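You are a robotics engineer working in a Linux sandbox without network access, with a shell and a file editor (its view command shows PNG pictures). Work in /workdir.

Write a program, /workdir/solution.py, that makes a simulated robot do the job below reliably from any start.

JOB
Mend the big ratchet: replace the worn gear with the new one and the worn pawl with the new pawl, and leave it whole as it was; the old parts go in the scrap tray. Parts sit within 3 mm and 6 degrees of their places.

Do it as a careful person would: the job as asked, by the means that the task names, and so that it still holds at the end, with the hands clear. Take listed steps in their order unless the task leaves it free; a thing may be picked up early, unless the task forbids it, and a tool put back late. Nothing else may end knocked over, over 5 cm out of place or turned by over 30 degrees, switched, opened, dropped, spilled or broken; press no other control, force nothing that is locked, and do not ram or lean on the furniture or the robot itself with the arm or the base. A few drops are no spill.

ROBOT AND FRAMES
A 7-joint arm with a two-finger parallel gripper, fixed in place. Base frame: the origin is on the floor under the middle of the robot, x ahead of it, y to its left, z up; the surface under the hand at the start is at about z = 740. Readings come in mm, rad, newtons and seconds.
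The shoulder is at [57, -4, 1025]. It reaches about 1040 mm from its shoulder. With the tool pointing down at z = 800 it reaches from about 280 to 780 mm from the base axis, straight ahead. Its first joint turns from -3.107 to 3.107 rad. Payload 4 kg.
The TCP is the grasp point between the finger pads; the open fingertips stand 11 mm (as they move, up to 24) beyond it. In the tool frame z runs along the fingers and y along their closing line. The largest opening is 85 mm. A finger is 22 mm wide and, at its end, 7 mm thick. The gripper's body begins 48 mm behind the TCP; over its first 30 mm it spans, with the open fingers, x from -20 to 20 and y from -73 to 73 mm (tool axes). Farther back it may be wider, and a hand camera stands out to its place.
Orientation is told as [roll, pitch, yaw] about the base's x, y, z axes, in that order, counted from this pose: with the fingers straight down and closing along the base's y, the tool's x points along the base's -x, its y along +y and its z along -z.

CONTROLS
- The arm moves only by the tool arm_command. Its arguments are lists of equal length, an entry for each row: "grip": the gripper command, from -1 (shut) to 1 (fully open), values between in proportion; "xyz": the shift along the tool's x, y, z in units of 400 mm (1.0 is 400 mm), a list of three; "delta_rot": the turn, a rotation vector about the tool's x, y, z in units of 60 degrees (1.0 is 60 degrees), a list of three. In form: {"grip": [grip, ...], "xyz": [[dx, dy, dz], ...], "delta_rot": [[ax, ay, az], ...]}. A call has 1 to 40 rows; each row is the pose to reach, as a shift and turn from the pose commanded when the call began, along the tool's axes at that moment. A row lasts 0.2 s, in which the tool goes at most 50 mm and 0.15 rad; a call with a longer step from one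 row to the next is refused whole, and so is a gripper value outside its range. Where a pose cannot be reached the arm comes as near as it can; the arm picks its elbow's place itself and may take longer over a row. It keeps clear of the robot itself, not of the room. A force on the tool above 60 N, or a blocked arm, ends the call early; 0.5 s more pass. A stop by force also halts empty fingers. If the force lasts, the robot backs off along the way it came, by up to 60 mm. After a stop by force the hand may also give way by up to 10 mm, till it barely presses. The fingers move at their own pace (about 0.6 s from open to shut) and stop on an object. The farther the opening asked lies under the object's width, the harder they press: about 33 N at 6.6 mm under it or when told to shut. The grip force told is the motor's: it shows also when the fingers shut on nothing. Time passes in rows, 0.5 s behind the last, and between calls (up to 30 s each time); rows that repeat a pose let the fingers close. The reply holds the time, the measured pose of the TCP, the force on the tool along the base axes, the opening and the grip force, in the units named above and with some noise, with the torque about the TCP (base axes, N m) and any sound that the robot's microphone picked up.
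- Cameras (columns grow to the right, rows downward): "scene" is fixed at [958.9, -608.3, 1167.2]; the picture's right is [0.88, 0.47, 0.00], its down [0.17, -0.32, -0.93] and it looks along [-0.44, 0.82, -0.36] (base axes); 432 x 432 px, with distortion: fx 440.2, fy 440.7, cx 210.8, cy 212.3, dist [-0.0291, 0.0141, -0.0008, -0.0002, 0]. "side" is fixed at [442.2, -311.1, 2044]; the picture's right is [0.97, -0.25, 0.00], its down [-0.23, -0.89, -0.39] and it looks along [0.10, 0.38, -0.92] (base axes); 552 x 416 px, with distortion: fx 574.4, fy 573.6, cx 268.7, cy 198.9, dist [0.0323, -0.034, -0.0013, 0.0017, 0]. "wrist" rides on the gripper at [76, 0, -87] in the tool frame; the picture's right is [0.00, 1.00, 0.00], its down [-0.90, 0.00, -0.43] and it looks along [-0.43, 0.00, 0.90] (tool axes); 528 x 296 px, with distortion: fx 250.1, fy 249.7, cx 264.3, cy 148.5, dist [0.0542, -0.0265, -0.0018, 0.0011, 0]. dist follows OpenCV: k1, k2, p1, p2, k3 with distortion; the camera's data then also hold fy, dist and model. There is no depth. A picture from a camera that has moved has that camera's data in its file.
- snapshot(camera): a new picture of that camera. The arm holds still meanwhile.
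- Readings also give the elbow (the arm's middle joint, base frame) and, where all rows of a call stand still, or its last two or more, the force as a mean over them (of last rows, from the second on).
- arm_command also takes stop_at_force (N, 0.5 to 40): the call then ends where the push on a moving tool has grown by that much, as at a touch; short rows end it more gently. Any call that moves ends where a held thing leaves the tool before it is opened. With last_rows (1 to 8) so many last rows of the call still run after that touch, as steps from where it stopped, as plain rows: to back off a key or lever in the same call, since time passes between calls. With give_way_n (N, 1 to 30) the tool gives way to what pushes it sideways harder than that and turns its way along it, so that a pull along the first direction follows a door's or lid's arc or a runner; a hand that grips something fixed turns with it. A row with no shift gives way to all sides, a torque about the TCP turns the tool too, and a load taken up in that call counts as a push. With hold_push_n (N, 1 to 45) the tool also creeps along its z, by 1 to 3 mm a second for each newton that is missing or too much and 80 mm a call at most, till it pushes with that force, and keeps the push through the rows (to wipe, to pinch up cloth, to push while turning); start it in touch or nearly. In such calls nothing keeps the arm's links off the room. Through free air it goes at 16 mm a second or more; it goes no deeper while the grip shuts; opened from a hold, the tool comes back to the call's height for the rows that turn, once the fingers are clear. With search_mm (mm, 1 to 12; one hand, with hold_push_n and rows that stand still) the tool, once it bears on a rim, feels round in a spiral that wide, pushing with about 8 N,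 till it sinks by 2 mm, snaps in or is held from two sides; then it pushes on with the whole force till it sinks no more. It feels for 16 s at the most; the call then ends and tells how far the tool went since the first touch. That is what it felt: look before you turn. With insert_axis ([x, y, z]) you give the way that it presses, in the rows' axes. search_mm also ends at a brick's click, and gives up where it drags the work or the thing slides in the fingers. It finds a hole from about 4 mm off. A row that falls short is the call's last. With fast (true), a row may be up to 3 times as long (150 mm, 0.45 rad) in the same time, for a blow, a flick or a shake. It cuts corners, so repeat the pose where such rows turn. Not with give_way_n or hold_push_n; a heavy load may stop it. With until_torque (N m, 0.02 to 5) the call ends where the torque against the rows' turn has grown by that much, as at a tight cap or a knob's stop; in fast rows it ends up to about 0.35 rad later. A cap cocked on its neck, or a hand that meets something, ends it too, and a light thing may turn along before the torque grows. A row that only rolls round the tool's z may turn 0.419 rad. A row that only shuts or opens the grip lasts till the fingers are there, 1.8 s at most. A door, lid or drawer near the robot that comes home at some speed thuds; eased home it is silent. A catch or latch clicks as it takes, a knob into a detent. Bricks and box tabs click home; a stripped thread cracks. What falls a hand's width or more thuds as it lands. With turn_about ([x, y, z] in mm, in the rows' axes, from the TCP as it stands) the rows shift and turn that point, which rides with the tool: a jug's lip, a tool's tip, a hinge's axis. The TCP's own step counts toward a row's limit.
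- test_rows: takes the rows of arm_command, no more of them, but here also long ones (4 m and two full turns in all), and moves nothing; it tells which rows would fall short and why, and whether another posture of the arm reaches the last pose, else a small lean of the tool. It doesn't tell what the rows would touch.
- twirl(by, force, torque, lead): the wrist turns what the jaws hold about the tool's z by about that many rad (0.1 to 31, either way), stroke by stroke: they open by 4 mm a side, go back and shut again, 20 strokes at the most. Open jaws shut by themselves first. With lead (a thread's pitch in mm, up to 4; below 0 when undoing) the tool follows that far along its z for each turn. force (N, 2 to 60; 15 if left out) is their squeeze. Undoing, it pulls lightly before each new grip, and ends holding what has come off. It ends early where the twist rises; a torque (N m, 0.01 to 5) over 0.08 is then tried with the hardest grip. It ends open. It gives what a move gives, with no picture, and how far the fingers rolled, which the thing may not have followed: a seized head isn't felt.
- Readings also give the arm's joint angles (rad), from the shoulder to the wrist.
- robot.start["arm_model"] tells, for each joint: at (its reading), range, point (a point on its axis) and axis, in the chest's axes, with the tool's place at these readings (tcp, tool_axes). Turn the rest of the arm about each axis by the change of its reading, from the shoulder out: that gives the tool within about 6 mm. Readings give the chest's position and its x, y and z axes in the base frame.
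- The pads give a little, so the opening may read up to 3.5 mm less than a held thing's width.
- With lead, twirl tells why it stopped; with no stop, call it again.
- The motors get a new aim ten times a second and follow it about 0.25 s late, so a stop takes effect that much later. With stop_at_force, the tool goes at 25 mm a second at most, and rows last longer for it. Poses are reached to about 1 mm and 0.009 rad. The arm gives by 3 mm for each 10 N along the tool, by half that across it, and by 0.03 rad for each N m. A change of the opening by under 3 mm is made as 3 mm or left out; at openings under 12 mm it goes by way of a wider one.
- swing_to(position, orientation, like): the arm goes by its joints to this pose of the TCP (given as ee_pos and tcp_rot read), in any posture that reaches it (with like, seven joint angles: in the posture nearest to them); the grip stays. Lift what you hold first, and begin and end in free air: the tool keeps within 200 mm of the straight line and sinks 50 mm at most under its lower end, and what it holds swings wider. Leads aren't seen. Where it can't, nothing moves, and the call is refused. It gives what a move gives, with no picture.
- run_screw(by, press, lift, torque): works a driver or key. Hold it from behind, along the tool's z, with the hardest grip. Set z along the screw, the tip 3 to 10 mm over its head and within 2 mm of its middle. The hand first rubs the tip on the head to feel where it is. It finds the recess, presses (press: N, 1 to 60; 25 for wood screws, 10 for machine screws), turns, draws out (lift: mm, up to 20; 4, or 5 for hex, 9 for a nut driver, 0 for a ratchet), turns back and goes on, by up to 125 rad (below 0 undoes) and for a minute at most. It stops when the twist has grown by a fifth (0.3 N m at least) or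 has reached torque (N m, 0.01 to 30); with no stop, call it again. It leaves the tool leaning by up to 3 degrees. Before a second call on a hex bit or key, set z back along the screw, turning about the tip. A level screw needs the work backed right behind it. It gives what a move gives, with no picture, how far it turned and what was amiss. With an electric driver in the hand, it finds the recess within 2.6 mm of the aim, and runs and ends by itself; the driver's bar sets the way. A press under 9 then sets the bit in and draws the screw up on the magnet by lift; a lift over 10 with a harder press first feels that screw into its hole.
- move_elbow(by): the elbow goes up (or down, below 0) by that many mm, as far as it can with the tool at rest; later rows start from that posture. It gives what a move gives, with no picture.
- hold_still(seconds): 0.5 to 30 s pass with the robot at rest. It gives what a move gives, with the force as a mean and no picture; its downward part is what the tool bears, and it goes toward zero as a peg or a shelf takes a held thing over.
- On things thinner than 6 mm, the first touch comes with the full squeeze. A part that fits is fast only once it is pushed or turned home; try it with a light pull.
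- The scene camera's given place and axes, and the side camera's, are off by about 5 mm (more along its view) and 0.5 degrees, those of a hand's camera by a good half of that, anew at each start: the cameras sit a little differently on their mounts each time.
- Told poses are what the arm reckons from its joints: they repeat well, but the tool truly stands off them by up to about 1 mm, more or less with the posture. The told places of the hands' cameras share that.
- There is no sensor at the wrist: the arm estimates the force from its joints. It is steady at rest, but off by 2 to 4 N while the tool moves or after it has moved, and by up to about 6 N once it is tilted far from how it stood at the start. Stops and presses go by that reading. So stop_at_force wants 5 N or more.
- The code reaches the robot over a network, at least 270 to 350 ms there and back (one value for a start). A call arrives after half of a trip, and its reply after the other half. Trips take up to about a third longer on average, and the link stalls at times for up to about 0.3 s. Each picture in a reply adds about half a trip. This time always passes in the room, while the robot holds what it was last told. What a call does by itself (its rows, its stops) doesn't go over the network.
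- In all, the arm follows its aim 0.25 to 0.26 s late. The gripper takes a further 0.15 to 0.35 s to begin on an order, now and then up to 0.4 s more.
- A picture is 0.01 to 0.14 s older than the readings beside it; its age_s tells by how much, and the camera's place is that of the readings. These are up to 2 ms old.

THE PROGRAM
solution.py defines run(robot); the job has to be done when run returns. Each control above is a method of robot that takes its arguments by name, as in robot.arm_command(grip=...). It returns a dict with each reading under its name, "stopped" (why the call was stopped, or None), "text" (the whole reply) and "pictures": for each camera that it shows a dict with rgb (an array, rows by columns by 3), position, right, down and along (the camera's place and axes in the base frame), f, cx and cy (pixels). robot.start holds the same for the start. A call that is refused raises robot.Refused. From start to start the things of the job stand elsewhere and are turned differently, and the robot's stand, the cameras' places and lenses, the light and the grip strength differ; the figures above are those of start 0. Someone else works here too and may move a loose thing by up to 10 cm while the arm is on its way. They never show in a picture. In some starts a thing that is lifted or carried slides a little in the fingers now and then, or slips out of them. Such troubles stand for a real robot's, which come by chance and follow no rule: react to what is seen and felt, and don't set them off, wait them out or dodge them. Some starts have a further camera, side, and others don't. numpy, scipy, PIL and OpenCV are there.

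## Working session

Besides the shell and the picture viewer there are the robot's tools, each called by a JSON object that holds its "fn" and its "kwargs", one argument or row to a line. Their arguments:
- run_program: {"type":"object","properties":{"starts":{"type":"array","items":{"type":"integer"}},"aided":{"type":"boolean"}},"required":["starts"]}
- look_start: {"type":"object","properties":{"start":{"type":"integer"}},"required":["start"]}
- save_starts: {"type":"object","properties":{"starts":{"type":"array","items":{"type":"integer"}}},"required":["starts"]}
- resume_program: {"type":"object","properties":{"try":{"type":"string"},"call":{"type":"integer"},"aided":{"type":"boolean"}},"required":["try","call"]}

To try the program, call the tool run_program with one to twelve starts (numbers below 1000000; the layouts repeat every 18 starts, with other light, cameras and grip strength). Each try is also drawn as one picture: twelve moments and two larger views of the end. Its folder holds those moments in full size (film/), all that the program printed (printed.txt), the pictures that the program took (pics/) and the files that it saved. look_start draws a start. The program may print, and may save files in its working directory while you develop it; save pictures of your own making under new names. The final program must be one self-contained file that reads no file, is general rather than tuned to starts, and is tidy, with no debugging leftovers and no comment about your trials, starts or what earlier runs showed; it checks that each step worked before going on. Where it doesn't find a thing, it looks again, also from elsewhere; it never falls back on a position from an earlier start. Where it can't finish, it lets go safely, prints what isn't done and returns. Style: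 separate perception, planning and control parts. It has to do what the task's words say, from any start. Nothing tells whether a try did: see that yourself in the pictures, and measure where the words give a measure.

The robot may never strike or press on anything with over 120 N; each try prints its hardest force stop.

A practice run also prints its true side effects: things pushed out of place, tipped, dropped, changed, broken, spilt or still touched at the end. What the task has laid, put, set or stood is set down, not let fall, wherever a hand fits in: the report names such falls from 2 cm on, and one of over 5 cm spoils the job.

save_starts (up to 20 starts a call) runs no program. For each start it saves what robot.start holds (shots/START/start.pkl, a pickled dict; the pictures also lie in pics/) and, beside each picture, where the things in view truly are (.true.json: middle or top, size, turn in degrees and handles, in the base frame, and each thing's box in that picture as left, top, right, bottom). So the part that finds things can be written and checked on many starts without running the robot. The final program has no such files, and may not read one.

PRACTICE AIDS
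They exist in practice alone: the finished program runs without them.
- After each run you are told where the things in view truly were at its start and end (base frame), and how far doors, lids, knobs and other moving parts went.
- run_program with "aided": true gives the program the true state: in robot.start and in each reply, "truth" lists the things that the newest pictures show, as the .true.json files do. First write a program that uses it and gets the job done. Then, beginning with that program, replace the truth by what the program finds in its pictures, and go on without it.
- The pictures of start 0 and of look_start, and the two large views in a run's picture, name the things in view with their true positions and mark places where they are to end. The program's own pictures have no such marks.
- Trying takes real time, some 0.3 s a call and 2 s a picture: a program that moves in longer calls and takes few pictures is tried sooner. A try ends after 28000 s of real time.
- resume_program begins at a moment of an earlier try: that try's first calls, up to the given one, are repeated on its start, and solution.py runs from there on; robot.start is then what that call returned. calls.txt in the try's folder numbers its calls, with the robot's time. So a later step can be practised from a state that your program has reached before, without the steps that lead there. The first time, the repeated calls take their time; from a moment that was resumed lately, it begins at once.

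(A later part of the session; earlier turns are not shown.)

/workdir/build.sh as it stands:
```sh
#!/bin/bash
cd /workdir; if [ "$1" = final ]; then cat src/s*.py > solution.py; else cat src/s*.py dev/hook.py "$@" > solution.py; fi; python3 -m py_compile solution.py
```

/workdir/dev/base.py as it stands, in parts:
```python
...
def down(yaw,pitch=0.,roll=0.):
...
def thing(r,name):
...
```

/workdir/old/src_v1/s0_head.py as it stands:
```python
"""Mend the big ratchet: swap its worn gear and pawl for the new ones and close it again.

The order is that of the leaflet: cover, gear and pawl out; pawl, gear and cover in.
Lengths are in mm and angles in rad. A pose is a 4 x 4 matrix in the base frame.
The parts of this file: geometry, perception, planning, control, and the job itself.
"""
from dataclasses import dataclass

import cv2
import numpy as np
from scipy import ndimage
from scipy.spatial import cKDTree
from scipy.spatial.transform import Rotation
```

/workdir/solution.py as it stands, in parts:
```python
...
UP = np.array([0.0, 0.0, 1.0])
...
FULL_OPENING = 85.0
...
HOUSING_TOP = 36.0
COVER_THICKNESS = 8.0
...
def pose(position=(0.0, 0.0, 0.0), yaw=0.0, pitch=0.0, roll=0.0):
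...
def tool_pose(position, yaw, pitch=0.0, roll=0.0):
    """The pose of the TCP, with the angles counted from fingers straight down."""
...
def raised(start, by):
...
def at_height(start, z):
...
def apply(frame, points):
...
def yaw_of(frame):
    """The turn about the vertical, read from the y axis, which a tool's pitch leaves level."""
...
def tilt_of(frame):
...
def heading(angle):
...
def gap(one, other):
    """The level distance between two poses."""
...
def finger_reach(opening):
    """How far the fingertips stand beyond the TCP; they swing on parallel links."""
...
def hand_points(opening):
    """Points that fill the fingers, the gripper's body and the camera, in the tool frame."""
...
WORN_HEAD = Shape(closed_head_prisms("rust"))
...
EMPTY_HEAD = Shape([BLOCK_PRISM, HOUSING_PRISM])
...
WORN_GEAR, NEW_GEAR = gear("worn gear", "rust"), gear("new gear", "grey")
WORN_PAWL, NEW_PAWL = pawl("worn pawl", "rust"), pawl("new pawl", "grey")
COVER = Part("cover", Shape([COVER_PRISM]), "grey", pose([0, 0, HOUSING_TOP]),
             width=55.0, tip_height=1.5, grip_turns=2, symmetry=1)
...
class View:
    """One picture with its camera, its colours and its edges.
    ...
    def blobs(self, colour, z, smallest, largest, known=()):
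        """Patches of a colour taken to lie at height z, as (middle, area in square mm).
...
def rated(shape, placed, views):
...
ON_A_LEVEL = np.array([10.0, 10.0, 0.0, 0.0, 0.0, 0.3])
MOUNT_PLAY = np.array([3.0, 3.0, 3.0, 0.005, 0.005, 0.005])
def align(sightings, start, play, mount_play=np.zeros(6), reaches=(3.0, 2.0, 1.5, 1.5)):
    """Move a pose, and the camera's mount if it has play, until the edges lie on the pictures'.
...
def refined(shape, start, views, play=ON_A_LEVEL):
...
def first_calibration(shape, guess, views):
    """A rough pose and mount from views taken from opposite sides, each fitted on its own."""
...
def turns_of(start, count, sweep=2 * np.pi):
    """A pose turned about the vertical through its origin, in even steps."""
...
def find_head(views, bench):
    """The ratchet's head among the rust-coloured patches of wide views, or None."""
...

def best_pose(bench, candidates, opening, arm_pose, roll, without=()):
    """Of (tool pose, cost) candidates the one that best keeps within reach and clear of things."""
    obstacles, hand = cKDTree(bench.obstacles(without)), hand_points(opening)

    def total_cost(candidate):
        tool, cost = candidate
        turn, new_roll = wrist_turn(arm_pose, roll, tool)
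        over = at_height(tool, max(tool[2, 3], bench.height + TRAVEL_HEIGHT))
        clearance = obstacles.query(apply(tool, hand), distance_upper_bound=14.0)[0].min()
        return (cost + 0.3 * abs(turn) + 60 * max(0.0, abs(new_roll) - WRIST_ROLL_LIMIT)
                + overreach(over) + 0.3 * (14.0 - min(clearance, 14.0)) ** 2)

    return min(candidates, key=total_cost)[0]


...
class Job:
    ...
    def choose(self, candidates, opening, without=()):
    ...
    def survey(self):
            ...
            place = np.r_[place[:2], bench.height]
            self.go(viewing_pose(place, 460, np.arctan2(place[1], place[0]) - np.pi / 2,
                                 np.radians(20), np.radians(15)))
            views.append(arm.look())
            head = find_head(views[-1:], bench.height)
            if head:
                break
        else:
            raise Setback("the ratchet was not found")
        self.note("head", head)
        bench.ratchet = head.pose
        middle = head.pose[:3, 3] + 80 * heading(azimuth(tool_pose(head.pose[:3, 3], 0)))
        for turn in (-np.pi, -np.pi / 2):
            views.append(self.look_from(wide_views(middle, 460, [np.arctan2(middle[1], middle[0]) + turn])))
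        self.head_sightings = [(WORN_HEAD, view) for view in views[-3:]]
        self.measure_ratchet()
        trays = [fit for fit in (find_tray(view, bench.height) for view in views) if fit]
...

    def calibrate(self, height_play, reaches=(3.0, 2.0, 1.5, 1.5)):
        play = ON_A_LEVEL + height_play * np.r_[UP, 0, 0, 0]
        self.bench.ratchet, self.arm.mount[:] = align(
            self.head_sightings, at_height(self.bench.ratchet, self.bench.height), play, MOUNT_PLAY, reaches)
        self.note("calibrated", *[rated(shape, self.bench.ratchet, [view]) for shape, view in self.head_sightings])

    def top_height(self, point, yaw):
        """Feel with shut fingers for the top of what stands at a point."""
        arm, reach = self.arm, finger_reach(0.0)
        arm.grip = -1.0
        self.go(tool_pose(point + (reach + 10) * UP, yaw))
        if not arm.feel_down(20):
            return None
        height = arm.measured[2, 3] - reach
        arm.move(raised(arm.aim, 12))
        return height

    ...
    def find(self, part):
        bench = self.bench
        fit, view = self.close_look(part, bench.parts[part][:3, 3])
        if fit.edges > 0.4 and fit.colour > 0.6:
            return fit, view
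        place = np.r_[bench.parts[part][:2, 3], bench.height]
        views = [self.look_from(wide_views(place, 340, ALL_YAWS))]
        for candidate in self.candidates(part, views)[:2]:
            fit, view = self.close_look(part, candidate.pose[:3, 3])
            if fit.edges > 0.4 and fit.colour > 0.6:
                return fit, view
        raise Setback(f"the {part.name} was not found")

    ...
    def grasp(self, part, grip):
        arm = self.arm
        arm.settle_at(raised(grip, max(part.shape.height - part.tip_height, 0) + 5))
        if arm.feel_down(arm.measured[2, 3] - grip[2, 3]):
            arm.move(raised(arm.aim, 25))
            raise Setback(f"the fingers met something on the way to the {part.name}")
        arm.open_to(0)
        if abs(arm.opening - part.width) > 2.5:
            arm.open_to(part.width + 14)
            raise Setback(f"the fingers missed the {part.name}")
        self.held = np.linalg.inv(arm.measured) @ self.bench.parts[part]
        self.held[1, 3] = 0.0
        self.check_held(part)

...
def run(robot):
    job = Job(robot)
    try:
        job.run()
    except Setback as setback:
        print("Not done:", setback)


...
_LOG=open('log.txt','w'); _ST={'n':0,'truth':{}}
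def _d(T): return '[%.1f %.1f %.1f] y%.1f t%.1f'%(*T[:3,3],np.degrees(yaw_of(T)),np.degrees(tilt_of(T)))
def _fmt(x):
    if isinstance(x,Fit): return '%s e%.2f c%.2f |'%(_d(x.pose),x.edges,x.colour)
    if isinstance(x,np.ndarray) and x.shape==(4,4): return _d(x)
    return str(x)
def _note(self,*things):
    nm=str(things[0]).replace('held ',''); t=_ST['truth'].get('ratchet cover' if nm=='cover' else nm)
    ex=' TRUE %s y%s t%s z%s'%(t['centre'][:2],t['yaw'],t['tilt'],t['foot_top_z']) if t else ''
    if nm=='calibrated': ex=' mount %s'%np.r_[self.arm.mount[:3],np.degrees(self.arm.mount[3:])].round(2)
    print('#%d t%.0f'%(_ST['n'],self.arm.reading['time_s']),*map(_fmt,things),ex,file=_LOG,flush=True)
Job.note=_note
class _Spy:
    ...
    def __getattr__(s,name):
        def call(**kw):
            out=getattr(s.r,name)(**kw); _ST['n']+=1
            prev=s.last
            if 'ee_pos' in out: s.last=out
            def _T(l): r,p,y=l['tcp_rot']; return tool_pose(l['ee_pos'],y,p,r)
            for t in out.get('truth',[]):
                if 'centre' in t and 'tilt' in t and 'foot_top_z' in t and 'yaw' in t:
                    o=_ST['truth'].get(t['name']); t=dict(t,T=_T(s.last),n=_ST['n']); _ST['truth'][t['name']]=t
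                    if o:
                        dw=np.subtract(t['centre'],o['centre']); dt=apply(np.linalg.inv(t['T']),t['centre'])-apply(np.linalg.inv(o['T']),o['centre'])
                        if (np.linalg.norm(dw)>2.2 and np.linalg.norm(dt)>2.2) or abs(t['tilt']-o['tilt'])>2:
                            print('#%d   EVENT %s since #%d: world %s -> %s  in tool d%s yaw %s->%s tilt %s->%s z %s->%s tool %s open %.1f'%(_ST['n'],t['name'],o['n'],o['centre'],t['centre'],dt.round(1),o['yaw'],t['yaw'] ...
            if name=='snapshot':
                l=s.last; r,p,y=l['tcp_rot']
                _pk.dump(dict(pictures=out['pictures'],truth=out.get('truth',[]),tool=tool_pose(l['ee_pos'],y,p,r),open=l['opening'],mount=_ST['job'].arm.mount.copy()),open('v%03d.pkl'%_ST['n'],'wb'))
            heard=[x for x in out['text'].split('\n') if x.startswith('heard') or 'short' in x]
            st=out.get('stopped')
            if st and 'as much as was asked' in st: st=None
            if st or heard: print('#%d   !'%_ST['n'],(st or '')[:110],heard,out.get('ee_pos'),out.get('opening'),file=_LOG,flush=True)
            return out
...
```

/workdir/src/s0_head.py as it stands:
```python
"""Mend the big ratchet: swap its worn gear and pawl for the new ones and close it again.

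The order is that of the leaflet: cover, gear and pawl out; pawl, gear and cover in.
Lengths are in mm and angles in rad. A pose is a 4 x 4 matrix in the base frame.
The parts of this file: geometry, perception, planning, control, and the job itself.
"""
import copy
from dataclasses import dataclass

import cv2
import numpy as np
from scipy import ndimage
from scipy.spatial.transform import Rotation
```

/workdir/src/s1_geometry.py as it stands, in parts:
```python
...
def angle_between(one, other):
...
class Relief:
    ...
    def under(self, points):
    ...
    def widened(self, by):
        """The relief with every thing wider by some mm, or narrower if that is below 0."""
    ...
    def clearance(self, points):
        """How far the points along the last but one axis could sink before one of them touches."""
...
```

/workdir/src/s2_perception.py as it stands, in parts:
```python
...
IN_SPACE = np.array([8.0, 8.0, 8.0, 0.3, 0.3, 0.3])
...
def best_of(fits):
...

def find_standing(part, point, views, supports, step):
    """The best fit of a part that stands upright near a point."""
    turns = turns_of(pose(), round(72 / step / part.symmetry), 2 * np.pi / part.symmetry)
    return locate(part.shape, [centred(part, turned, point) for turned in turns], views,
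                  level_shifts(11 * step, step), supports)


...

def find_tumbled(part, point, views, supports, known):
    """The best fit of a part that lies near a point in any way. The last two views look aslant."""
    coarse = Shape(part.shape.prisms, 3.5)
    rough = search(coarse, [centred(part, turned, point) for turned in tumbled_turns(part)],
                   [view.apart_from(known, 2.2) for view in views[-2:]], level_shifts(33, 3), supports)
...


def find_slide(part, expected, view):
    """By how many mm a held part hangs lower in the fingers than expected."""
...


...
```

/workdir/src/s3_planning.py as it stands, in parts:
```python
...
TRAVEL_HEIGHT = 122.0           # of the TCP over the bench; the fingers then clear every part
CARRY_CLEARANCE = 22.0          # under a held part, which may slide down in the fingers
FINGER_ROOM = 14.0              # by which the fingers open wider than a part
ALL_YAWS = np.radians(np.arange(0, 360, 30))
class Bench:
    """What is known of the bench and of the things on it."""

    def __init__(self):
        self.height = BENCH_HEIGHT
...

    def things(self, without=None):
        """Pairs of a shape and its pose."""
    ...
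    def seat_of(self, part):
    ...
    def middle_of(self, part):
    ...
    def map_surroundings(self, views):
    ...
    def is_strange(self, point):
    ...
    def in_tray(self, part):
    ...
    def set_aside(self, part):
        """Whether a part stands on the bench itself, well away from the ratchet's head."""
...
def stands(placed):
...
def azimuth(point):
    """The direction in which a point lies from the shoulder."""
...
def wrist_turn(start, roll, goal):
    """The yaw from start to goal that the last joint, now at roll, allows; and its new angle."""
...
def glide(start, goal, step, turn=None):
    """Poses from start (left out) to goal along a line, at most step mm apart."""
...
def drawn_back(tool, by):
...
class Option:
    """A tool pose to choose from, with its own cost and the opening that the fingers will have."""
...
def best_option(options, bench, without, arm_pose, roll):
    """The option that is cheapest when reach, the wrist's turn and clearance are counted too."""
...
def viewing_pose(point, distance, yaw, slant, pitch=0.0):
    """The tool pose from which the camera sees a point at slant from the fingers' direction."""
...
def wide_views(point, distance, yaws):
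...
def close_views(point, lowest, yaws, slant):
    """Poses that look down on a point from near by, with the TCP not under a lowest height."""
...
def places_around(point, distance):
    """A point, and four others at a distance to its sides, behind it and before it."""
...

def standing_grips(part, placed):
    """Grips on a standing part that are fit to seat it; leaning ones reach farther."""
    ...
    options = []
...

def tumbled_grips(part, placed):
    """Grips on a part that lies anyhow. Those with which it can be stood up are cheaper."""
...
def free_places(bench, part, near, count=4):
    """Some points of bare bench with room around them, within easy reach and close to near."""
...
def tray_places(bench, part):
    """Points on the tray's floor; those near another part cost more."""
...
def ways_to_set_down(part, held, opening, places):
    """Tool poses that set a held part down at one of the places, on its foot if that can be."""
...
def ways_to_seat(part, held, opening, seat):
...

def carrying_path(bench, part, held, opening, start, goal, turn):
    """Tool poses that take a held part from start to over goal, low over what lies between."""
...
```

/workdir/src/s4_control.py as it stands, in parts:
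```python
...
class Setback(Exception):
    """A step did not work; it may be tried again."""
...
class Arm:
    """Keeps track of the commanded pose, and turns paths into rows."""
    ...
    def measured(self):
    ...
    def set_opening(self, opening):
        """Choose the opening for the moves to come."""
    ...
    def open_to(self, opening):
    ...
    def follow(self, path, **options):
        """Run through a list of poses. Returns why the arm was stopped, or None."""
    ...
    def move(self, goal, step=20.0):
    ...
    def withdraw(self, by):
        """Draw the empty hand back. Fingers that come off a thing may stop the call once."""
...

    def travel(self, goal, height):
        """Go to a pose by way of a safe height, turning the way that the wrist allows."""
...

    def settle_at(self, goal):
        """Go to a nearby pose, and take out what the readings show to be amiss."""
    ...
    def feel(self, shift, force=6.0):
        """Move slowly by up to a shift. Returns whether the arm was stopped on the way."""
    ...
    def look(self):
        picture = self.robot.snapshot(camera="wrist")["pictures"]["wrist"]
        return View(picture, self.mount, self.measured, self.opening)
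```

```bash
cd /workdir && python3 - <<'E'
p='src/s3_planning.py'; s=open(p).read()
a=s.index("def carrying_path")
s=s[:a]+'''# ---- paths -----------------------------------------------------------------------------

def lifted(line, heights, rise):
    """The poses of a line at these heights or over them, so that no step rises by more."""
    steps_apart = np.abs(np.subtract.outer(np.arange(len(line)), np.arange(len(line))))
    return [at_height(tool, z) for tool, z in zip(line, np.max(heights - rise * steps_apart, axis=1))]


def travelling_path(bench, start, goal, turn):
    """Tool poses that take the empty hand from start to goal, high over what lies between."""
    line = [start] + glide(start, goal, 32.0, turn)
    heights = np.maximum([tool[2, 3] for tool in line], bench.height + TRAVEL_HEIGHT)
    if bench.ratchet is not None:
        obstacles, hand = bench.obstacles(), hand_points(FULL_OPENING)
        heights = np.maximum(heights, [tool[2, 3] + 12 - obstacles.clearance(apply(tool, hand))
                                       for tool in line])
    line = lifted(line, heights, 32.0)
    return glide(start, line[0], 20.0) + line[1:] + glide(line[-1], goal, 20.0)


def carrying_path(bench, part, held, opening, start, goal, turn):
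    """Tool poses that take a held part from start to over goal, low over what lies between."""
    line = [start] + glide(start, goal, 14.0, turn)
    obstacles = bench.obstacles(part).widened(4)
    load, hand = apply(held, part.shape.rims), hand_points(opening)
    heights = [tool[2, 3] + max(CARRY_CLEARANCE - obstacles.clearance(apply(tool, load)),
                                10 - obstacles.clearance(apply(tool, hand))) for tool in line]
    line = lifted(line, ndimage.maximum_filter1d(heights, 3, mode="nearest"), 18.0)
    lift = glide(start, line[0], 2.5)
    return lift[:4] + glide(lift[:4][-1], line[0], 8.0) + line[1:]
'''
open(p,'w').write(s)
p='src/s4_control.py'; s=open(p).read()
a=s.index("    def travel("); b=s.index("    def settle_at")
s=s[:a]+'''    def choose(self, options, bench, without=None):
        return best_option(options, bench, without, self.aim, self.roll)

    def turn_to(self, goal):
        return wrist_turn(self.aim, self.roll, goal)[0]

    def travel(self, goal, bench):
        self.run(travelling_path(bench, self.aim, goal, self.turn_to(goal)))

'''+s[b:]
open(p,'w').write(s)
E
cat > src/s5_job.py <<'E'


# ======================================================================================
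# Looking: the camera is taken to where the bench's things can be measured
# ======================================================================================

STEEP, ASLANT = np.radians(10), np.radians(24)      # of a close view, from the fingers' direction
SURE_FIT, FAIR_FIT = 0.45, 0.28                     # edge scores


class Scout:
    """Finds the things with the hand's camera, and notes them on the bench."""

    def __init__(self, arm, bench):
        self.arm, self.bench = arm, bench
        self.head_sightings = []

    def look_from(self, options):
        self.arm.set_opening(FULL_OPENING)
        with contextlib.suppress(OutOfReach):
            self.arm.travel(self.arm.choose(options, self.bench).tool, self.bench)
        return self.arm.look()

    def look_closely(self, point, yaws, slant):
        return self.look_from(close_views(point, self.bench.height + 92, yaws, slant))

    def roam(self, point, distance):
        """Wide views from over a point, then from around it."""
        for place in places_around(np.r_[point[:2], self.bench.height], 180):
            yield self.look_from(wide_views(place, distance, ALL_YAWS))

    def top_height(self, point):
        """Feel with shut fingers for the top of what should reach up to a point, or None."""
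        arm, reach = self.arm, finger_reach(0.0)
        arm.set_opening(0.0)
        arm.travel(tool_pose(point + (reach + 26) * UP, yaw_of(arm.aim)), self.bench)
        touched = arm.feel(-38 * UP)
        height = arm.measured[2, 3] - reach
        arm.withdraw(14)
        return height if touched else None

    # ---- the first survey --------------------------------------------------------------

    def survey(self):
        bench = self.bench
        views = [self.find_ratchet()]
        middle = bench.ratchet[:3, 3] + 80 * heading(azimuth(bench.ratchet[:3, 3]))
        views += [self.look_from(wide_views(middle, 460, [azimuth(middle) + turn]))
                  for turn in (-np.pi, -np.pi / 2)]
        self.head_sightings = [(WORN_HEAD, view) for view in views]
        self.measure_ratchet()
        self.find_tray(views)
        for part in (NEW_GEAR, NEW_PAWL):
            fits = self.candidates(part, views)
            if fits and fits[0].edges > FAIR_FIT:
                bench.parts[part] = fits[0].pose
        bench.map_surroundings(views)
        for part in (NEW_GEAR, NEW_PAWL):
            if part not in bench.parts:
                self.find(part)

    def find_ratchet(self):
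        """Look where the scene camera sees the red tray, then all round. Returns the view."""
        arm, bench = self.arm, self.bench
        scene = View(arm.robot.start["pictures"]["scene"], np.zeros(6))
        hints = sorted(scene.blobs("red", bench.height + 15, 8000, 150000), key=lambda blob: -blob[1])
        places = [point for point, _ in hints if 250 < np.linalg.norm(point[:2]) < 850][:1]
        ahead = azimuth(arm.aim[:3, 3])
        places += [520 * heading(ahead + turn) for turn in (0, 0.6, 1.2, 0.3, -0.3, -0.9)]
        arm.move(at_height(arm.aim, max(arm.aim[2, 3], bench.height + 340)))
        for place in places:
            place = np.r_[place[:2], bench.height]
            view = self.look_from(wide_views(place, 460, [azimuth(place) - np.pi / 2]))
            head = find_head(view, bench.height)
            if head:
                bench.ratchet = head.pose
                bench.parts = {part: bench.seat_of(part) for part in (COVER, WORN_GEAR, WORN_PAWL)}
                return view
        raise Setback("the ratchet was not found")

    def sight_head(self, turns):
        head = apply(self.bench.ratchet, [12, 0, HOUSING_TOP])
        yaws = yaw_of(self.bench.ratchet) + np.array(turns)
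        return [self.look_from([Option(viewing_pose(head, 160, yaw, np.radians(18)))]) for yaw in yaws]

    def measure_ratchet(self):
        """Fix the head's place, the bench's height and the camera's mount, by sight and touch."""
        arm, bench = self.arm, self.bench
        views = self.sight_head((-np.pi, -np.pi / 2, 0))
        bench.ratchet, arm.mount[:] = first_calibration(WORN_HEAD, bench.ratchet, views)
        self.head_sightings += [(WORN_HEAD, view) for view in views]
        self.calibrate(5.0)
        top = self.top_height(apply(bench.ratchet, [0, 0, WORN_HEAD.height]))
        if top is None:
            raise Setback("the ratchet's head was not felt where it was seen")
        bench.height = top - WORN_HEAD.height
        self.calibrate(0.0)
        if rated(WORN_HEAD, bench.ratchet, views).edges < SURE_FIT:
            raise Setback("the views of the ratchet's head do not agree")
        bench.parts = {part: bench.seat_of(part) for part in bench.parts}

    def calibrate(self, height_play):
        self.bench.ratchet, self.arm.mount[:] = align(
            self.head_sightings, at_height(self.bench.ratchet, self.bench.height),
            ON_A_LEVEL + height_play * np.r_[UP, 0, 0, 0], MOUNT_PLAY, (4, 3, 2, 1.5, 1.5))

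    def measure_pocket(self):
        self.head_sightings += [(EMPTY_HEAD, view) for view in self.sight_head((-np.pi / 2, 0))]
        self.calibrate(0.0)

    def find_tray(self, views=()):
        bench = self.bench
        tray = best_of(filter(None, (find_tray(view, bench.height) for view in views)))
        if not tray:
            fits = (find_tray(view, bench.height) for view in self.roam(bench.ratchet[:3, 3], 460))
            tray = next(filter(None, fits), None)
        if not tray:
            raise Setback("the scrap tray was not found")
        bench.tray = tray.pose

    # ---- the loose parts ---------------------------------------------------------------

    def patches(self, part, view, z):
        """Points on the bench where a view shows a part's colour and no other known thing."""
        bench = self.bench
        return [point for point, _ in view.blobs(part.colour, z, 50, 5000, bench.things(part))
                if gap(pose(point), bench.ratchet) < 480 and not bench.is_strange(point)]

    def candidates(self, part, views):
        """Rough fits of a part to the patches of wide views, the best first."""
        points = []
        for view in views:
            for point in self.patches(part, view, self.bench.height + 20):
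                if all(np.linalg.norm(point - other) > 20 for other in points):
                    points.append(point)
        supports = self.bench.supports(part)
        return sorted((find_standing(part, point, views, supports, 2.5) for point in points),
                      key=lambda fit: -fit.score)

    def likely_points(self, part):
        """Where a part was last, what else looks like it from there and around, and the head."""
        bench = self.bench
        head = apply(bench.ratchet, [12, 0, HOUSING_TOP])
        last = bench.middle_of(part) if part in bench.parts else head
        yield last
        for view in self.roam(last, 380):
            yield from (apply(fit.pose, part.shape.middle) for fit in self.candidates(part, [view])[:3])
            yield head

    def find(self, part):
        """Look for a part until its pose is known. Returns the close views that show it."""
        tried = []
        for point in self.likely_points(part):
            if all(np.linalg.norm((point - other)[:2]) > 15 for other in tried):
                tried.append(point)
                placed, views = self.inspect(part, point)
                if placed is not None:
                    self.bench.parts[part] = placed
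                    return views
        raise Setback(f"the {part.name} was not found")

    def inspect(self, part, point):
        """The pose of a part that stands or lies near a point (else None), and the views taken."""
        bench = self.bench
        supports = bench.supports(part)
        point = np.r_[point[:2], min(supports.widened(12).under(point), bench.height + 36) + 15]
        views = [self.look_closely(point, ALL_YAWS, STEEP)]
        yaw = yaw_of(self.arm.aim)
        if find_standing(part, point, views, supports, 2.0).edges < SURE_FIT:
            patch = min(self.patches(part, views[0], point[2]), default=None,
                        key=lambda patch: np.linalg.norm(patch - point))
            if patch is not None and np.linalg.norm(patch - point) < 90:
                point = patch
            elif point[2] < bench.height + 20:
                return None, views
        views.append(self.look_closely(point, [yaw - np.pi / 2, yaw + np.pi / 2], STEEP))
        standing = find_standing(part, point, views, supports, 2.0)
        if standing.edges > SURE_FIT and standing.colour > 0.6:
            return standing.pose, views
        yaw = yaw_of(self.arm.aim)
        views += [self.look_closely(point, [yaw + turn], ASLANT) for turn in (0.7, 0.7 + np.pi)]
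        fit = find_tumbled(part, point, views, supports, bench.things(part))
        if fit.edges < FAIR_FIT or fit.colour < 0.3:
            return None, views
        level = pose(fit.pose[:3, 3], yaw_of(fit.pose))
        drop = supports.clearance(apply(level, part.shape.rims))
        if tilt_of(fit.pose) < np.radians(5) and abs(drop) < 3:
            return refined(part.shape, raised(level, -drop), views).pose, views
        return fit.pose, views

    def confirm(self, part, views=()):
        """Make sure by a new picture that a part is where it was, and measure it anew."""
        placed, view = self.bench.parts[part], self.arm.look()
        fit = refined(part.shape, placed, [*views, view], ON_A_LEVEL if stands(placed) else IN_SPACE)
        before = rated(part.shape, fit.pose, views).edges if views else SURE_FIT
        if rated(part.shape, fit.pose, [view]).edges < 0.55 * before:
            raise Setback(f"the {part.name} is not where it was")
        self.bench.parts[part] = fit.pose


# ======================================================================================
# Handling: taking a part, carrying it and putting it down
# ======================================================================================

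NUDGES = ((0.0, 0.0), (1.5, 0.0), (-1.5, 0.0), (0.0, 1.5), (0.0, -1.5))


class Hand:
    """Handles one part at a time."""

    def __init__(self, arm, bench, scout):
        self.arm, self.bench, self.scout = arm, bench, scout
        self.held = None            # the pose of the held part in the tool's frame
        self.width = 0.0            # the opening with which it was taken
        self.fit_to_seat = False    # whether it was taken standing, and so sits true in the fingers
        self.failed_grips = []

    def holds(self):
        return self.held is not None and abs(self.arm.opening - self.width) < 3

    def pick_up(self, part, views):
        """Grip a part. views are those in which it was found; without any it is in its seat."""
        arm, bench = self.arm, self.bench
        placed = bench.parts[part]
        self.fit_to_seat = stands(placed)
        grips = standing_grips(part, placed) if stands(placed) else tumbled_grips(part, placed)
        for grip in grips:
            grip.cost += sum(12 for failed in self.failed_grips
                             if gap(failed, grip.tool) < 12 and angle_between(failed, grip.tool) < 0.3)
        grip = arm.choose(grips, bench, part)
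        try:
            arm.set_opening(FULL_OPENING)
            arm.travel(drawn_back(grip.tool, 50), bench)
            if views:
                self.scout.confirm(part, views)
            self.grasp(part, bench.parts[part] @ np.linalg.inv(placed) @ grip.tool, grip.opening)
        except Setback:
            self.failed_grips.append(grip.tool)
            raise

    def grasp(self, part, tool, opening):
        arm, along = self.arm, tool[:3, 2]
        arm.open_to(opening)
        arm.settle_at(drawn_back(tool, 27))
        if arm.feel(along * (along @ (tool[:3, 3] - arm.measured[:3, 3]))):
            arm.withdraw(30)
            raise Setback(f"the fingers met something on the way to the {part.name}")
        arm.open_to(0.0)
        if abs(arm.opening + FINGER_ROOM - opening) > (2.5 if self.fit_to_seat else 4.0):
            arm.open_to(opening)
            arm.withdraw(40)
            raise Setback(f"the fingers missed the {part.name}")
        self.width = arm.opening
        self.held = np.linalg.inv(arm.measured) @ self.bench.parts[part]
        if self.fit_to_seat:
            self.held[1, 3] = 0.0

    @contextlib.contextmanager
    def keeping_track(self, part):
        """Around a move with a held part: note where the part got to, and check the hold."""
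        try:
            yield
        finally:
            self.bench.parts[part] = self.arm.measured @ self.held
        if not self.holds():
            raise Setback(f"the {part.name} has left the fingers")

    def carry(self, part, options):
        """Take the held part to over the best of some tool poses, and return that pose."""
        arm = self.arm
        goal = arm.choose(options, self.bench, part).tool
        with self.keeping_track(part):
            arm.run(carrying_path(self.bench, part, self.held, self.width, arm.aim, goal,
                                  arm.turn_to(goal)))
        return goal

    def lower(self, part, goal):
        """Sink toward a tool pose by feel. Returns whether the part's foot got all the way down."""
        arm = self.arm
        with self.keeping_track(part):
            arm.settle_at(at_height(goal, arm.aim[2, 3]))
            arm.feel((goal[2, 3] - 5 - arm.aim[2, 3]) * UP, 8.0)
        early = arm.measured[2, 3] - goal[2, 3]
        if early < 11 or early - find_slide(part, self.bench.parts[part], arm.look()) < 4:
            return True
        with self.keeping_track(part):
            arm.move(raised(arm.aim, 8), 4.0)
        return False

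    def release(self, part, goal):
        self.bench.parts[part] = goal @ self.held
        self.held = None
        self.arm.open_to(self.width + FINGER_ROOM)
        self.arm.withdraw(40)

    def set_down(self, part, places, over_place=None):
        """Put the held part down at the best of some (point, cost) places that proves free."""
        while places:
            goal = self.carry(part, ways_to_set_down(part, self.held, self.width + FINGER_ROOM, places))
            if over_place:
                over_place()
            if self.lower(part, goal):
                self.release(part, goal)
                return
            here = self.bench.middle_of(part)
            places = [place for place in places if np.linalg.norm((place[0] - here)[:2]) > 20]
        raise Setback(f"no free place was found for the {part.name}")

    def put_aside(self, part):
        self.set_down(part, free_places(self.bench, part, self.bench.middle_of(part)))

    def seat(self, part):
        """Put the held part into its seat; if it meets the rim, try a little to each side."""
        goal = self.carry(part, ways_to_seat(part, self.held, self.width + FINGER_ROOM,
                                             self.bench.seat_of(part)))
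        for nudge in NUDGES:
            if self.lower(part, pose(self.bench.ratchet[:3, :2] @ nudge) @ goal):
                self.release(part, goal)
                return
        raise Setback(f"the {part.name} does not go into its seat")

    def let_go(self, part):
        """Leave the hand empty: a part still in it is put aside, or else down where it is."""
        if self.holds():
            with contextlib.suppress(Setback):
                self.put_aside(part)
        if self.holds():
            self.arm.feel((self.bench.height - self.arm.aim[2, 3]) * UP, 8.0)
            self.release(part, self.arm.measured)
        self.held = None

    def press_cover(self):
        """Press the cover home with the fingertips, to both sides of the gear's square."""
        arm, bench, opening = self.arm, self.bench, 34.0
        top = apply(bench.ratchet, [9, 0, HOUSING_TOP + COVER_THICKNESS + finger_reach(opening)])
        above = [Option(tool, 0.0, opening)
                 for tool in turns_of(tool_pose(top + 30 * UP, yaw_of(bench.ratchet)), 2)]
        arm.travel(arm.choose(above, bench).tool, bench)
        arm.open_to(opening)
        lies_flat = arm.feel(-35 * UP) and arm.measured[2, 3] < top[2] + 3.5
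        for _ in range(14):
            if not lies_flat or "snap" in arm.sounds or arm.upward_force > 48:
                break
            arm.follow([raised(arm.aim, -2.5)] * 2)
        arm.withdraw(top[2] + 34 - arm.aim[2, 3])
        if not lies_flat:
            raise Setback("the cover does not lie flat on the housing")
        if "snap" not in arm.sounds:
            raise Setback("the cover did not snap home")


# ======================================================================================
# The job
# ======================================================================================

ATTEMPTS = 8


class Job:
    """The steps of the repair. Each checks its result, and raises Setback if that is amiss."""

    def __init__(self, robot):
        self.arm, self.bench = Arm(robot), Bench()
        self.scout = Scout(self.arm, self.bench)
        self.hand = Hand(self.arm, self.bench, self.scout)

    def steps(self):
        """What is to be done, how, and with which part."""
        return [("find the ratchet, the tray and the new parts", self.survey, None),
                ("take the cover off", self.take_cover_off, COVER),
                ("put the worn gear in the scrap tray", self.scrap, WORN_GEAR),
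                ("put the worn pawl in the scrap tray", self.scrap, WORN_PAWL),
                ("measure the empty housing", self.measure_pocket, None),
                ("fit the new pawl", self.fit, NEW_PAWL),
                ("fit the new gear", self.fit, NEW_GEAR),
                ("put the cover back on", self.put_cover_on, COVER)]

    def survey(self, _part, _first_try):
        self.scout.survey()

    def measure_pocket(self, _part, _first_try):
        self.scout.measure_pocket()

    def take_cover_off(self, cover, first_try):
        views = [] if first_try else self.scout.find(cover)
        if not self.bench.set_aside(cover):
            self.hand.pick_up(cover, views)
            self.hand.put_aside(cover)
            self.scout.confirm(cover)

    def scrap(self, part, first_try):
        if self.bench.tray is None:
            self.scout.find_tray()
        views = [] if first_try else self.scout.find(part)
        if not self.bench.in_tray(part):
            self.hand.pick_up(part, views)
            self.hand.set_down(part, tray_places(self.bench, part), self.check_tray)
            self.scout.confirm(part)

    def check_tray(self):
        seen = find_tray(self.arm.look(), self.bench.height)
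        if not seen or gap(seen.pose, self.bench.tray) > 12:
            self.bench.tray = seen.pose if seen else None
            raise Setback("the scrap tray is not where it was")

    def take_standing(self, part):
        """Pick a part up so that it can be seated; one that has tumbled is stood up first."""
        self.hand.pick_up(part, self.scout.find(part))
        if not self.hand.fit_to_seat:
            self.hand.put_aside(part)
            self.hand.pick_up(part, self.scout.find(part))
        if not self.hand.fit_to_seat:
            raise Setback(f"the {part.name} does not stand yet")

    def fit(self, part, _first_try):
        self.take_standing(part)
        self.hand.seat(part)
        top = apply(self.bench.seat_of(part), part.shape.height * UP)
        felt = self.scout.top_height(top)
        if felt is None or abs(felt - top[2]) > 2.5:
            raise Setback(f"the {part.name} does not sit right")

    def put_cover_on(self, cover, _first_try):
        self.take_standing(cover)
        self.arm.sounds = ""
        self.hand.seat(cover)
        self.hand.press_cover()

    def persist(self, step, part):
        """Try a step until it works. Returns whether it did."""
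        for attempt in range(ATTEMPTS):
            try:
                step(part, attempt == 0)
                return True
            except Setback as setback:
                print("Setback:", setback)
            with contextlib.suppress(Setback):
                self.hand.let_go(part)
        return False

    def clear_away(self):
        self.arm.set_opening(FULL_OPENING)
        with contextlib.suppress(Setback):
            self.arm.move(at_height(self.arm.aim, max(self.arm.aim[2, 3], self.bench.height + 200)))


def run(robot):
    job = Job(robot)
    steps = job.steps()
    while steps and job.persist(*steps[0][1:]):
        steps.pop(0)
    job.clear_away()
    if steps:
        print("Not done:", "; ".join(what for what, _, _ in steps))
    else:
        print("The ratchet is mended.")
E
sed -i 's/^import copy$/import contextlib\nimport copy/' src/s0_head.py
cat > dev/hook.py <<'E'


# ---- development only ----
import pickle as _pk, time as _tm
_LOG=open('log.txt','w'); _ST={'n':0,'truth':{},'t':0}
def _d(T): return '[%.1f %.1f %.1f] y%.1f t%.1f'%(*T[:3,3],np.degrees(yaw_of(T)),np.degrees(tilt_of(T)))
def _fmt(x):
    if isinstance(x,Fit): return '%s e%.2f c%.2f'%(_d(x.pose),x.edges,x.colour)
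    if isinstance(x,np.ndarray) and x.shape==(4,4): return _d(x)
    if isinstance(x,np.ndarray): return str(x.round(1))
    if isinstance(x,float): return '%.1f'%x
    return str(x)
def _tr(part): return _ST['truth'].get('ratchet cover' if part is COVER else part.name)
def _log(*a): print('#%d t%.0f'%(_ST['n'],_ST['t']),*map(_fmt,a),file=_LOG,flush=True)
def _vs(part,T):
    t=_tr(part)
    if not t: return ''
    return 'ERR %s TRUE y%s t%s'%((apply(T,part.shape.middle)-t['centre']).round(1),t['yaw'],t['tilt'])
def _wrap(owner,name,after):
    f=owner[name] if isinstance(owner,dict) else getattr(owner,name)
    def g(*a,**k):
        t0=_tm.process_time(); out=f(*a,**k); after(out,_tm.process_time()-t0,*a); return out
    if isinstance(owner,dict): owner[name]=g
    else: setattr(owner,name,g)
def _tumbled(out,dt,part,point,views,supports,known):
    _log('tumbled',part.name,out,_vs(part,out.pose),'%.0fs'%dt)
    b=_ST['job'].bench
    _pk.dump(dict(part=part.name,point=point,views=[v.n for v in views],truth=_tr(part),fit=out.pose,height=b.height,ratchet=b.ratchet,tray=b.tray,parts={p.name:T for p,T in b.parts.items()}),open('case%03d.pkl'%_ST['n'],'wb'))
_wrap(globals(),'find_tumbled',_tumbled)
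_wrap(globals(),'find_standing',lambda out,dt,part,point,views,s,step: step<2.2 and _log('standing',part.name,len(views),out,_vs(part,out.pose)))
_wrap(globals(),'find_slide',lambda out,dt,*a:_log('slide',out))
_wrap(Scout,'candidates',lambda out,dt,s,part,v:_log('cands',part.name,*[_fmt(f)+' |' for f in out[:3]],_vs(part,out[0].pose) if out else ''))
_wrap(Scout,'confirm',lambda out,dt,s,part,*v:_log('confirm',part.name,s.bench.parts[part],'e%.2f'%rated(part.shape,s.bench.parts[part],[_ST['view']]).edges,_vs(part,s.bench.parts[part])))
_wrap(Scout,'calibrate',lambda out,dt,s,h:h or _log('calibrated',s.bench.ratchet,[round(rated(sh,s.bench.ratchet,[v]).edges,2) for sh,v in s.head_sightings]))
_wrap(Scout,'top_height',lambda out,dt,s,p:_log('top',out and out-p[2]))
_wrap(Hand,'lower',lambda out,dt,s,part,goal:_log('lower',part.name,out,s.arm.measured[2,3]-goal[2,3],'pitch %.0f'%(180-np.degrees(tilt_of(goal))),_vs(part,goal@s.held)))
_wrap(Hand,'grasp',lambda out,dt,s,part,tool,o:_log('grasped',part.name,s.arm.opening,'lean %.0f'%(180-np.degrees(tilt_of(tool)))))
def _looked(out,dt,s): out.n=_ST['n']; _ST['view']=out
_wrap(Arm,'look',_looked)
_print=print
def print(*a,**k):
    if not k: _log('>>>',*a)
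    if k or not str(a[0]).startswith('Setback'): _print(*a,**k)
class _Spy:
    def __init__(s,r): s.r=r; s.start=r.start; s.Refused=r.Refused; s.last=r.start
    def __getattr__(s,name):
        def call(**kw):
            out=getattr(s.r,name)(**kw); _ST['n']+=1
            if 'ee_pos' in out: s.last=out; _ST['t']=out['time_s']
            def _T(l): r,p,y=l['tcp_rot']; return tool_pose(l['ee_pos'],y,p,r)
            for t in out.get('truth',[]):
                if 'centre' in t and 'tilt' in t and 'foot_top_z' in t and 'yaw' in t:
                    o=_ST['truth'].get(t['name']); t=dict(t,T=_T(s.last),n=_ST['n']); _ST['truth'][t['name']]=t
                    if o:
                        dw=np.subtract(t['centre'],o['centre']); dt=apply(np.linalg.inv(t['T']),t['centre'])-apply(np.linalg.inv(o['T']),o['centre'])
                        if np.linalg.norm(dw)>2.5 and np.linalg.norm(dt)>2.5:
                            _log('EVENT %s since #%d: %s -> %s tool d%s tilt %s->%s z %s'%(t['name'],o['n'],o['centre'],t['centre'],dt.round(0),o['tilt'],t['tilt'],t['foot_top_z']))
            if name=='snapshot':
                _pk.dump(dict(pictures=out['pictures'],truth=out.get('truth',[]),tool=_T(s.last),open=s.last['opening'],mount=_ST['job'].arm.mount.copy()),open('v%03d.pkl'%_ST['n'],'wb'))
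            heard=[x[:150] for x in out['text'].split('\n') if x.startswith('heard') or 'short' in x]
            st=out.get('stopped')
            if st and 'as much as was asked' in st: st=None
            if st or heard: _log('  !',(st or '')[:70],heard,out.get('ee_pos'),out.get('opening'),out.get('force'))
            return out
        return call
_run=run
_wrap(Job,'__init__',lambda out,dt,s,r:_ST.update(job=s))
def run(robot):
    _run(_Spy(robot))
    _log('END cpu %.0f'%_tm.process_time())
E
./build.sh && python3 -m pyflakes solution.py 2>/dev/null | head
```

```text
(no output)
```

{"fn": "run_program", "kwargs": {
  "starts": [12],
  "aided": true
}}

```text
start 12: the program ran to its end; ended at 295 s after 122 calls; force stops 0; side effects: none; picture: runs/015_start12/film.png
truly, at the start (base frame, mm): new pawl middle [473.0, 317.0, 761.0], turned -16.0 degrees; new gear middle [478.0, 412.0, 765.0], turned -122.0 degrees; ratchet cover middle [409.0, 235.0, 780.0], turned -45.0 degrees; worn gear middle [399.0, 244.0, 782.0], turned -45.0 degrees; worn pawl middle [422.0, 222.0, 778.0], turned -45.0 degrees; scrap tray top [283.0, 325.0, 744.0], turned -45.0 degrees; scrap tray middle [283.0, 325.0, 756.0], turned -45.0 degrees
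truly, at the end (base frame, mm): new pawl middle [422.0, 221.0, 778.0], turned -46.0 degrees; new gear middle [400.0, 244.0, 782.0], turned -45.0 degrees; ratchet cover middle [409.0, 235.0, 780.0], turned -46.0 degrees; worn gear middle [264.0, 305.0, 769.0], turned -30.0 degrees; worn pawl middle [306.0, 347.0, 765.0], turned -30.0 degrees; scrap tray top [283.0, 325.0, 744.0], turned -45.0 degrees; scrap tray middle [283.0, 325.0, 756.0], turned -45.0 degrees; leaflet middle [723.0, 411.0, 873.0], turned -44.0 degrees
The ratchet is mended.
```

```bash
cd /workdir && cat $(ls -d runs/*/ | tail -1)log.txt | cut -c1-220
```

```text
#17 t41 top 1.6
#17 t41 calibrated [399.3 243.8 739.0] y-45.0 t0.0 [0.68, 0.63, 0.63, 0.6, 0.73, 0.68]
#17 t41 cands new gear [478.4 411.1 739.0] y56.2 t0.0 e0.57 c0.91 | [-27.0 474.7 739.0] y15.8 t0.0 e0.47 c0.63 | [471.3 314.9 739.0] y75.9 t0.0 e0.31 c0.30 | ERR [ 0.4 -0.9 -1. ] TRUE y-122.0 t0
#17 t41 cands new pawl [473.5 316.3 739.0] y-18.2 t0.0 e0.43 c0.81 | [-25.9 481.1 739.0] y102.3 t0.0 e0.41 c0.77 | [590.2 59.2 774.0] y126.4 t0.0 e0.30 c0.75 | ERR [-0.3 -0.5 -0.5] TRUE y-16.0 t0
#24 t60 grasped cover 55.0 lean 0
#25 t64 EVENT new pawl since #24: [473.0, 317.0, 761.0] -> [472.0, 327.0, 761.0] tool d[ 34. -38.  41.] tilt 0->0 z [740.0, 783.0]
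#25 t64 EVENT ratchet cover since #24: [409.0, 235.0, 780.0] -> [504.0, 290.0, 745.0] tool d[-1. 56. 76.] tilt 0->2 z [740.0, 750.0]
#25 t64   ! stopped in row 15: the held thing left the tool; the commanded pose is ['heard: pop'] [458.6, 254.3, 839.0] 2.0 [-0.9, -2.6, 0.1]
#25 t64 >>> Setback: the held thing left the tool
#27 t67 standing cover 1 [469.2 249.6 751.0] y40.8 t0.0 e0.17 c0.25 ERR [-24.9 -31.9  11. ] TRUE y82.0 t0
#30 t77 standing cover 2 [501.8 277.3 739.0] y82.0 t0.0 e0.84 c0.91 ERR [-0.3  0.2 -1. ] TRUE y82.0 t0
#35 t91 grasped worn gear 18.7 lean 0
#36 t96 EVENT worn gear since #35: [399.0, 244.0, 782.0] -> [264.0, 304.0, 785.0] tool d[0. 0. 6.] tilt 0->0 z [760.0, 810.0]
#39 t101 lower worn gear True 6.0 pitch 0 ERR [ 0.5  0.2 -1. ] TRUE y-30.0 t0
#42 t105 confirm worn gear [263.7 304.4 743.0] y-28.8 t0.1 e0.58 ERR [-0.3 -0.6 -1. ] TRUE y-30.0 t0
#47 t120 grasped worn pawl 12.1 lean 0
#51 t130 lower worn pawl True -0.1 pitch 0 ERR [ 0.3  0.2 -0.5] TRUE y-30.0 t0
#54 t134 confirm worn pawl [307.1 346.9 743.0] y-31.0 t0.2 e0.67 ERR [ 0.5  0.3 -0.5] TRUE y-30.0 t0
#58 t144 calibrated [399.3 243.9 739.0] y-45.1 t0.0 [0.68, 0.63, 0.63, 0.59, 0.72, 0.69, 0.74, 0.71]
#60 t148 standing new pawl 1 [472.8 326.7 739.0] y-1.0 t0.0 e0.56 c0.95 ERR [-0.  -0.3 -0.5] TRUE y-2.0 t0
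#62 t153 standing new pawl 2 [473.0 326.7 739.0] y-0.7 t0.0 e0.61 c0.92 ERR [ 0.2 -0.3 -0.5] TRUE y-2.0 t0
#64 t159 confirm new pawl [472.8 326.6 739.0] y-1.0 t0.0 e0.61 ERR [ 0.  -0.4 -0.5] TRUE y-2.0 t0
#69 t169 grasped new pawl 12.1 lean 0
#72 t179 lower new pawl True -0.0 pitch 0 ERR [ 0.1  0.1 -1.5] TRUE y-46.0 t0
#77 t189 top -0.1
#79 t192 standing new gear 1 [478.2 411.5 739.0] y58.4 t0.0 e0.64 c0.95 ERR [ 0.2 -0.5 -1. ] TRUE y-122.0 t0
#81 t197 standing new gear 2 [478.2 411.4 739.0] y59.2 t0.0 e0.62 c0.94 ERR [ 0.2 -0.6 -1. ] TRUE y-122.0 t0
#83 t201 confirm new gear [478.3 411.5 739.0] y58.4 t0.0 e0.62 ERR [ 0.3 -0.5 -1. ] TRUE y-122.0 t0
#87 t210 grasped new gear 19.1 lean 0
#90 t222 lower new gear True 0.0 pitch 0 ERR [ 0.3 -0.1 -1. ] TRUE y-45.0 t0
#95 t232 top 0.0
#97 t235 standing cover 1 [502.4 277.4 739.0] y82.5 t0.0 e0.88 c0.93 ERR [ 0.1  0.3 -1. ] TRUE y82.0 t0
#99 t240 standing cover 2 [502.1 277.0 739.0] y82.8 t0.0 e0.86 c0.92 ERR [-0.2 -0.1 -1. ] TRUE y82.0 t0
#101 t247 confirm cover [502.0 277.1 739.0] y82.5 t0.0 e0.80 ERR [-0.3  0.  -1. ] TRUE y82.0 t0
#105 t256 grasped cover 55.0 lean 0
#111 t274 lower cover True 0.9 pitch 0 ERR [ 0.5 -0.3 -2. ] TRUE y-46.0 t0
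#120 t291   !  ['heard: snap'] [407.2, 238.7, 806.7] 34.3 [-2.1, -1.3, 17.8]
#122 t295 >>> The ratchet is mended.
#122 t295 END cpu 16
```

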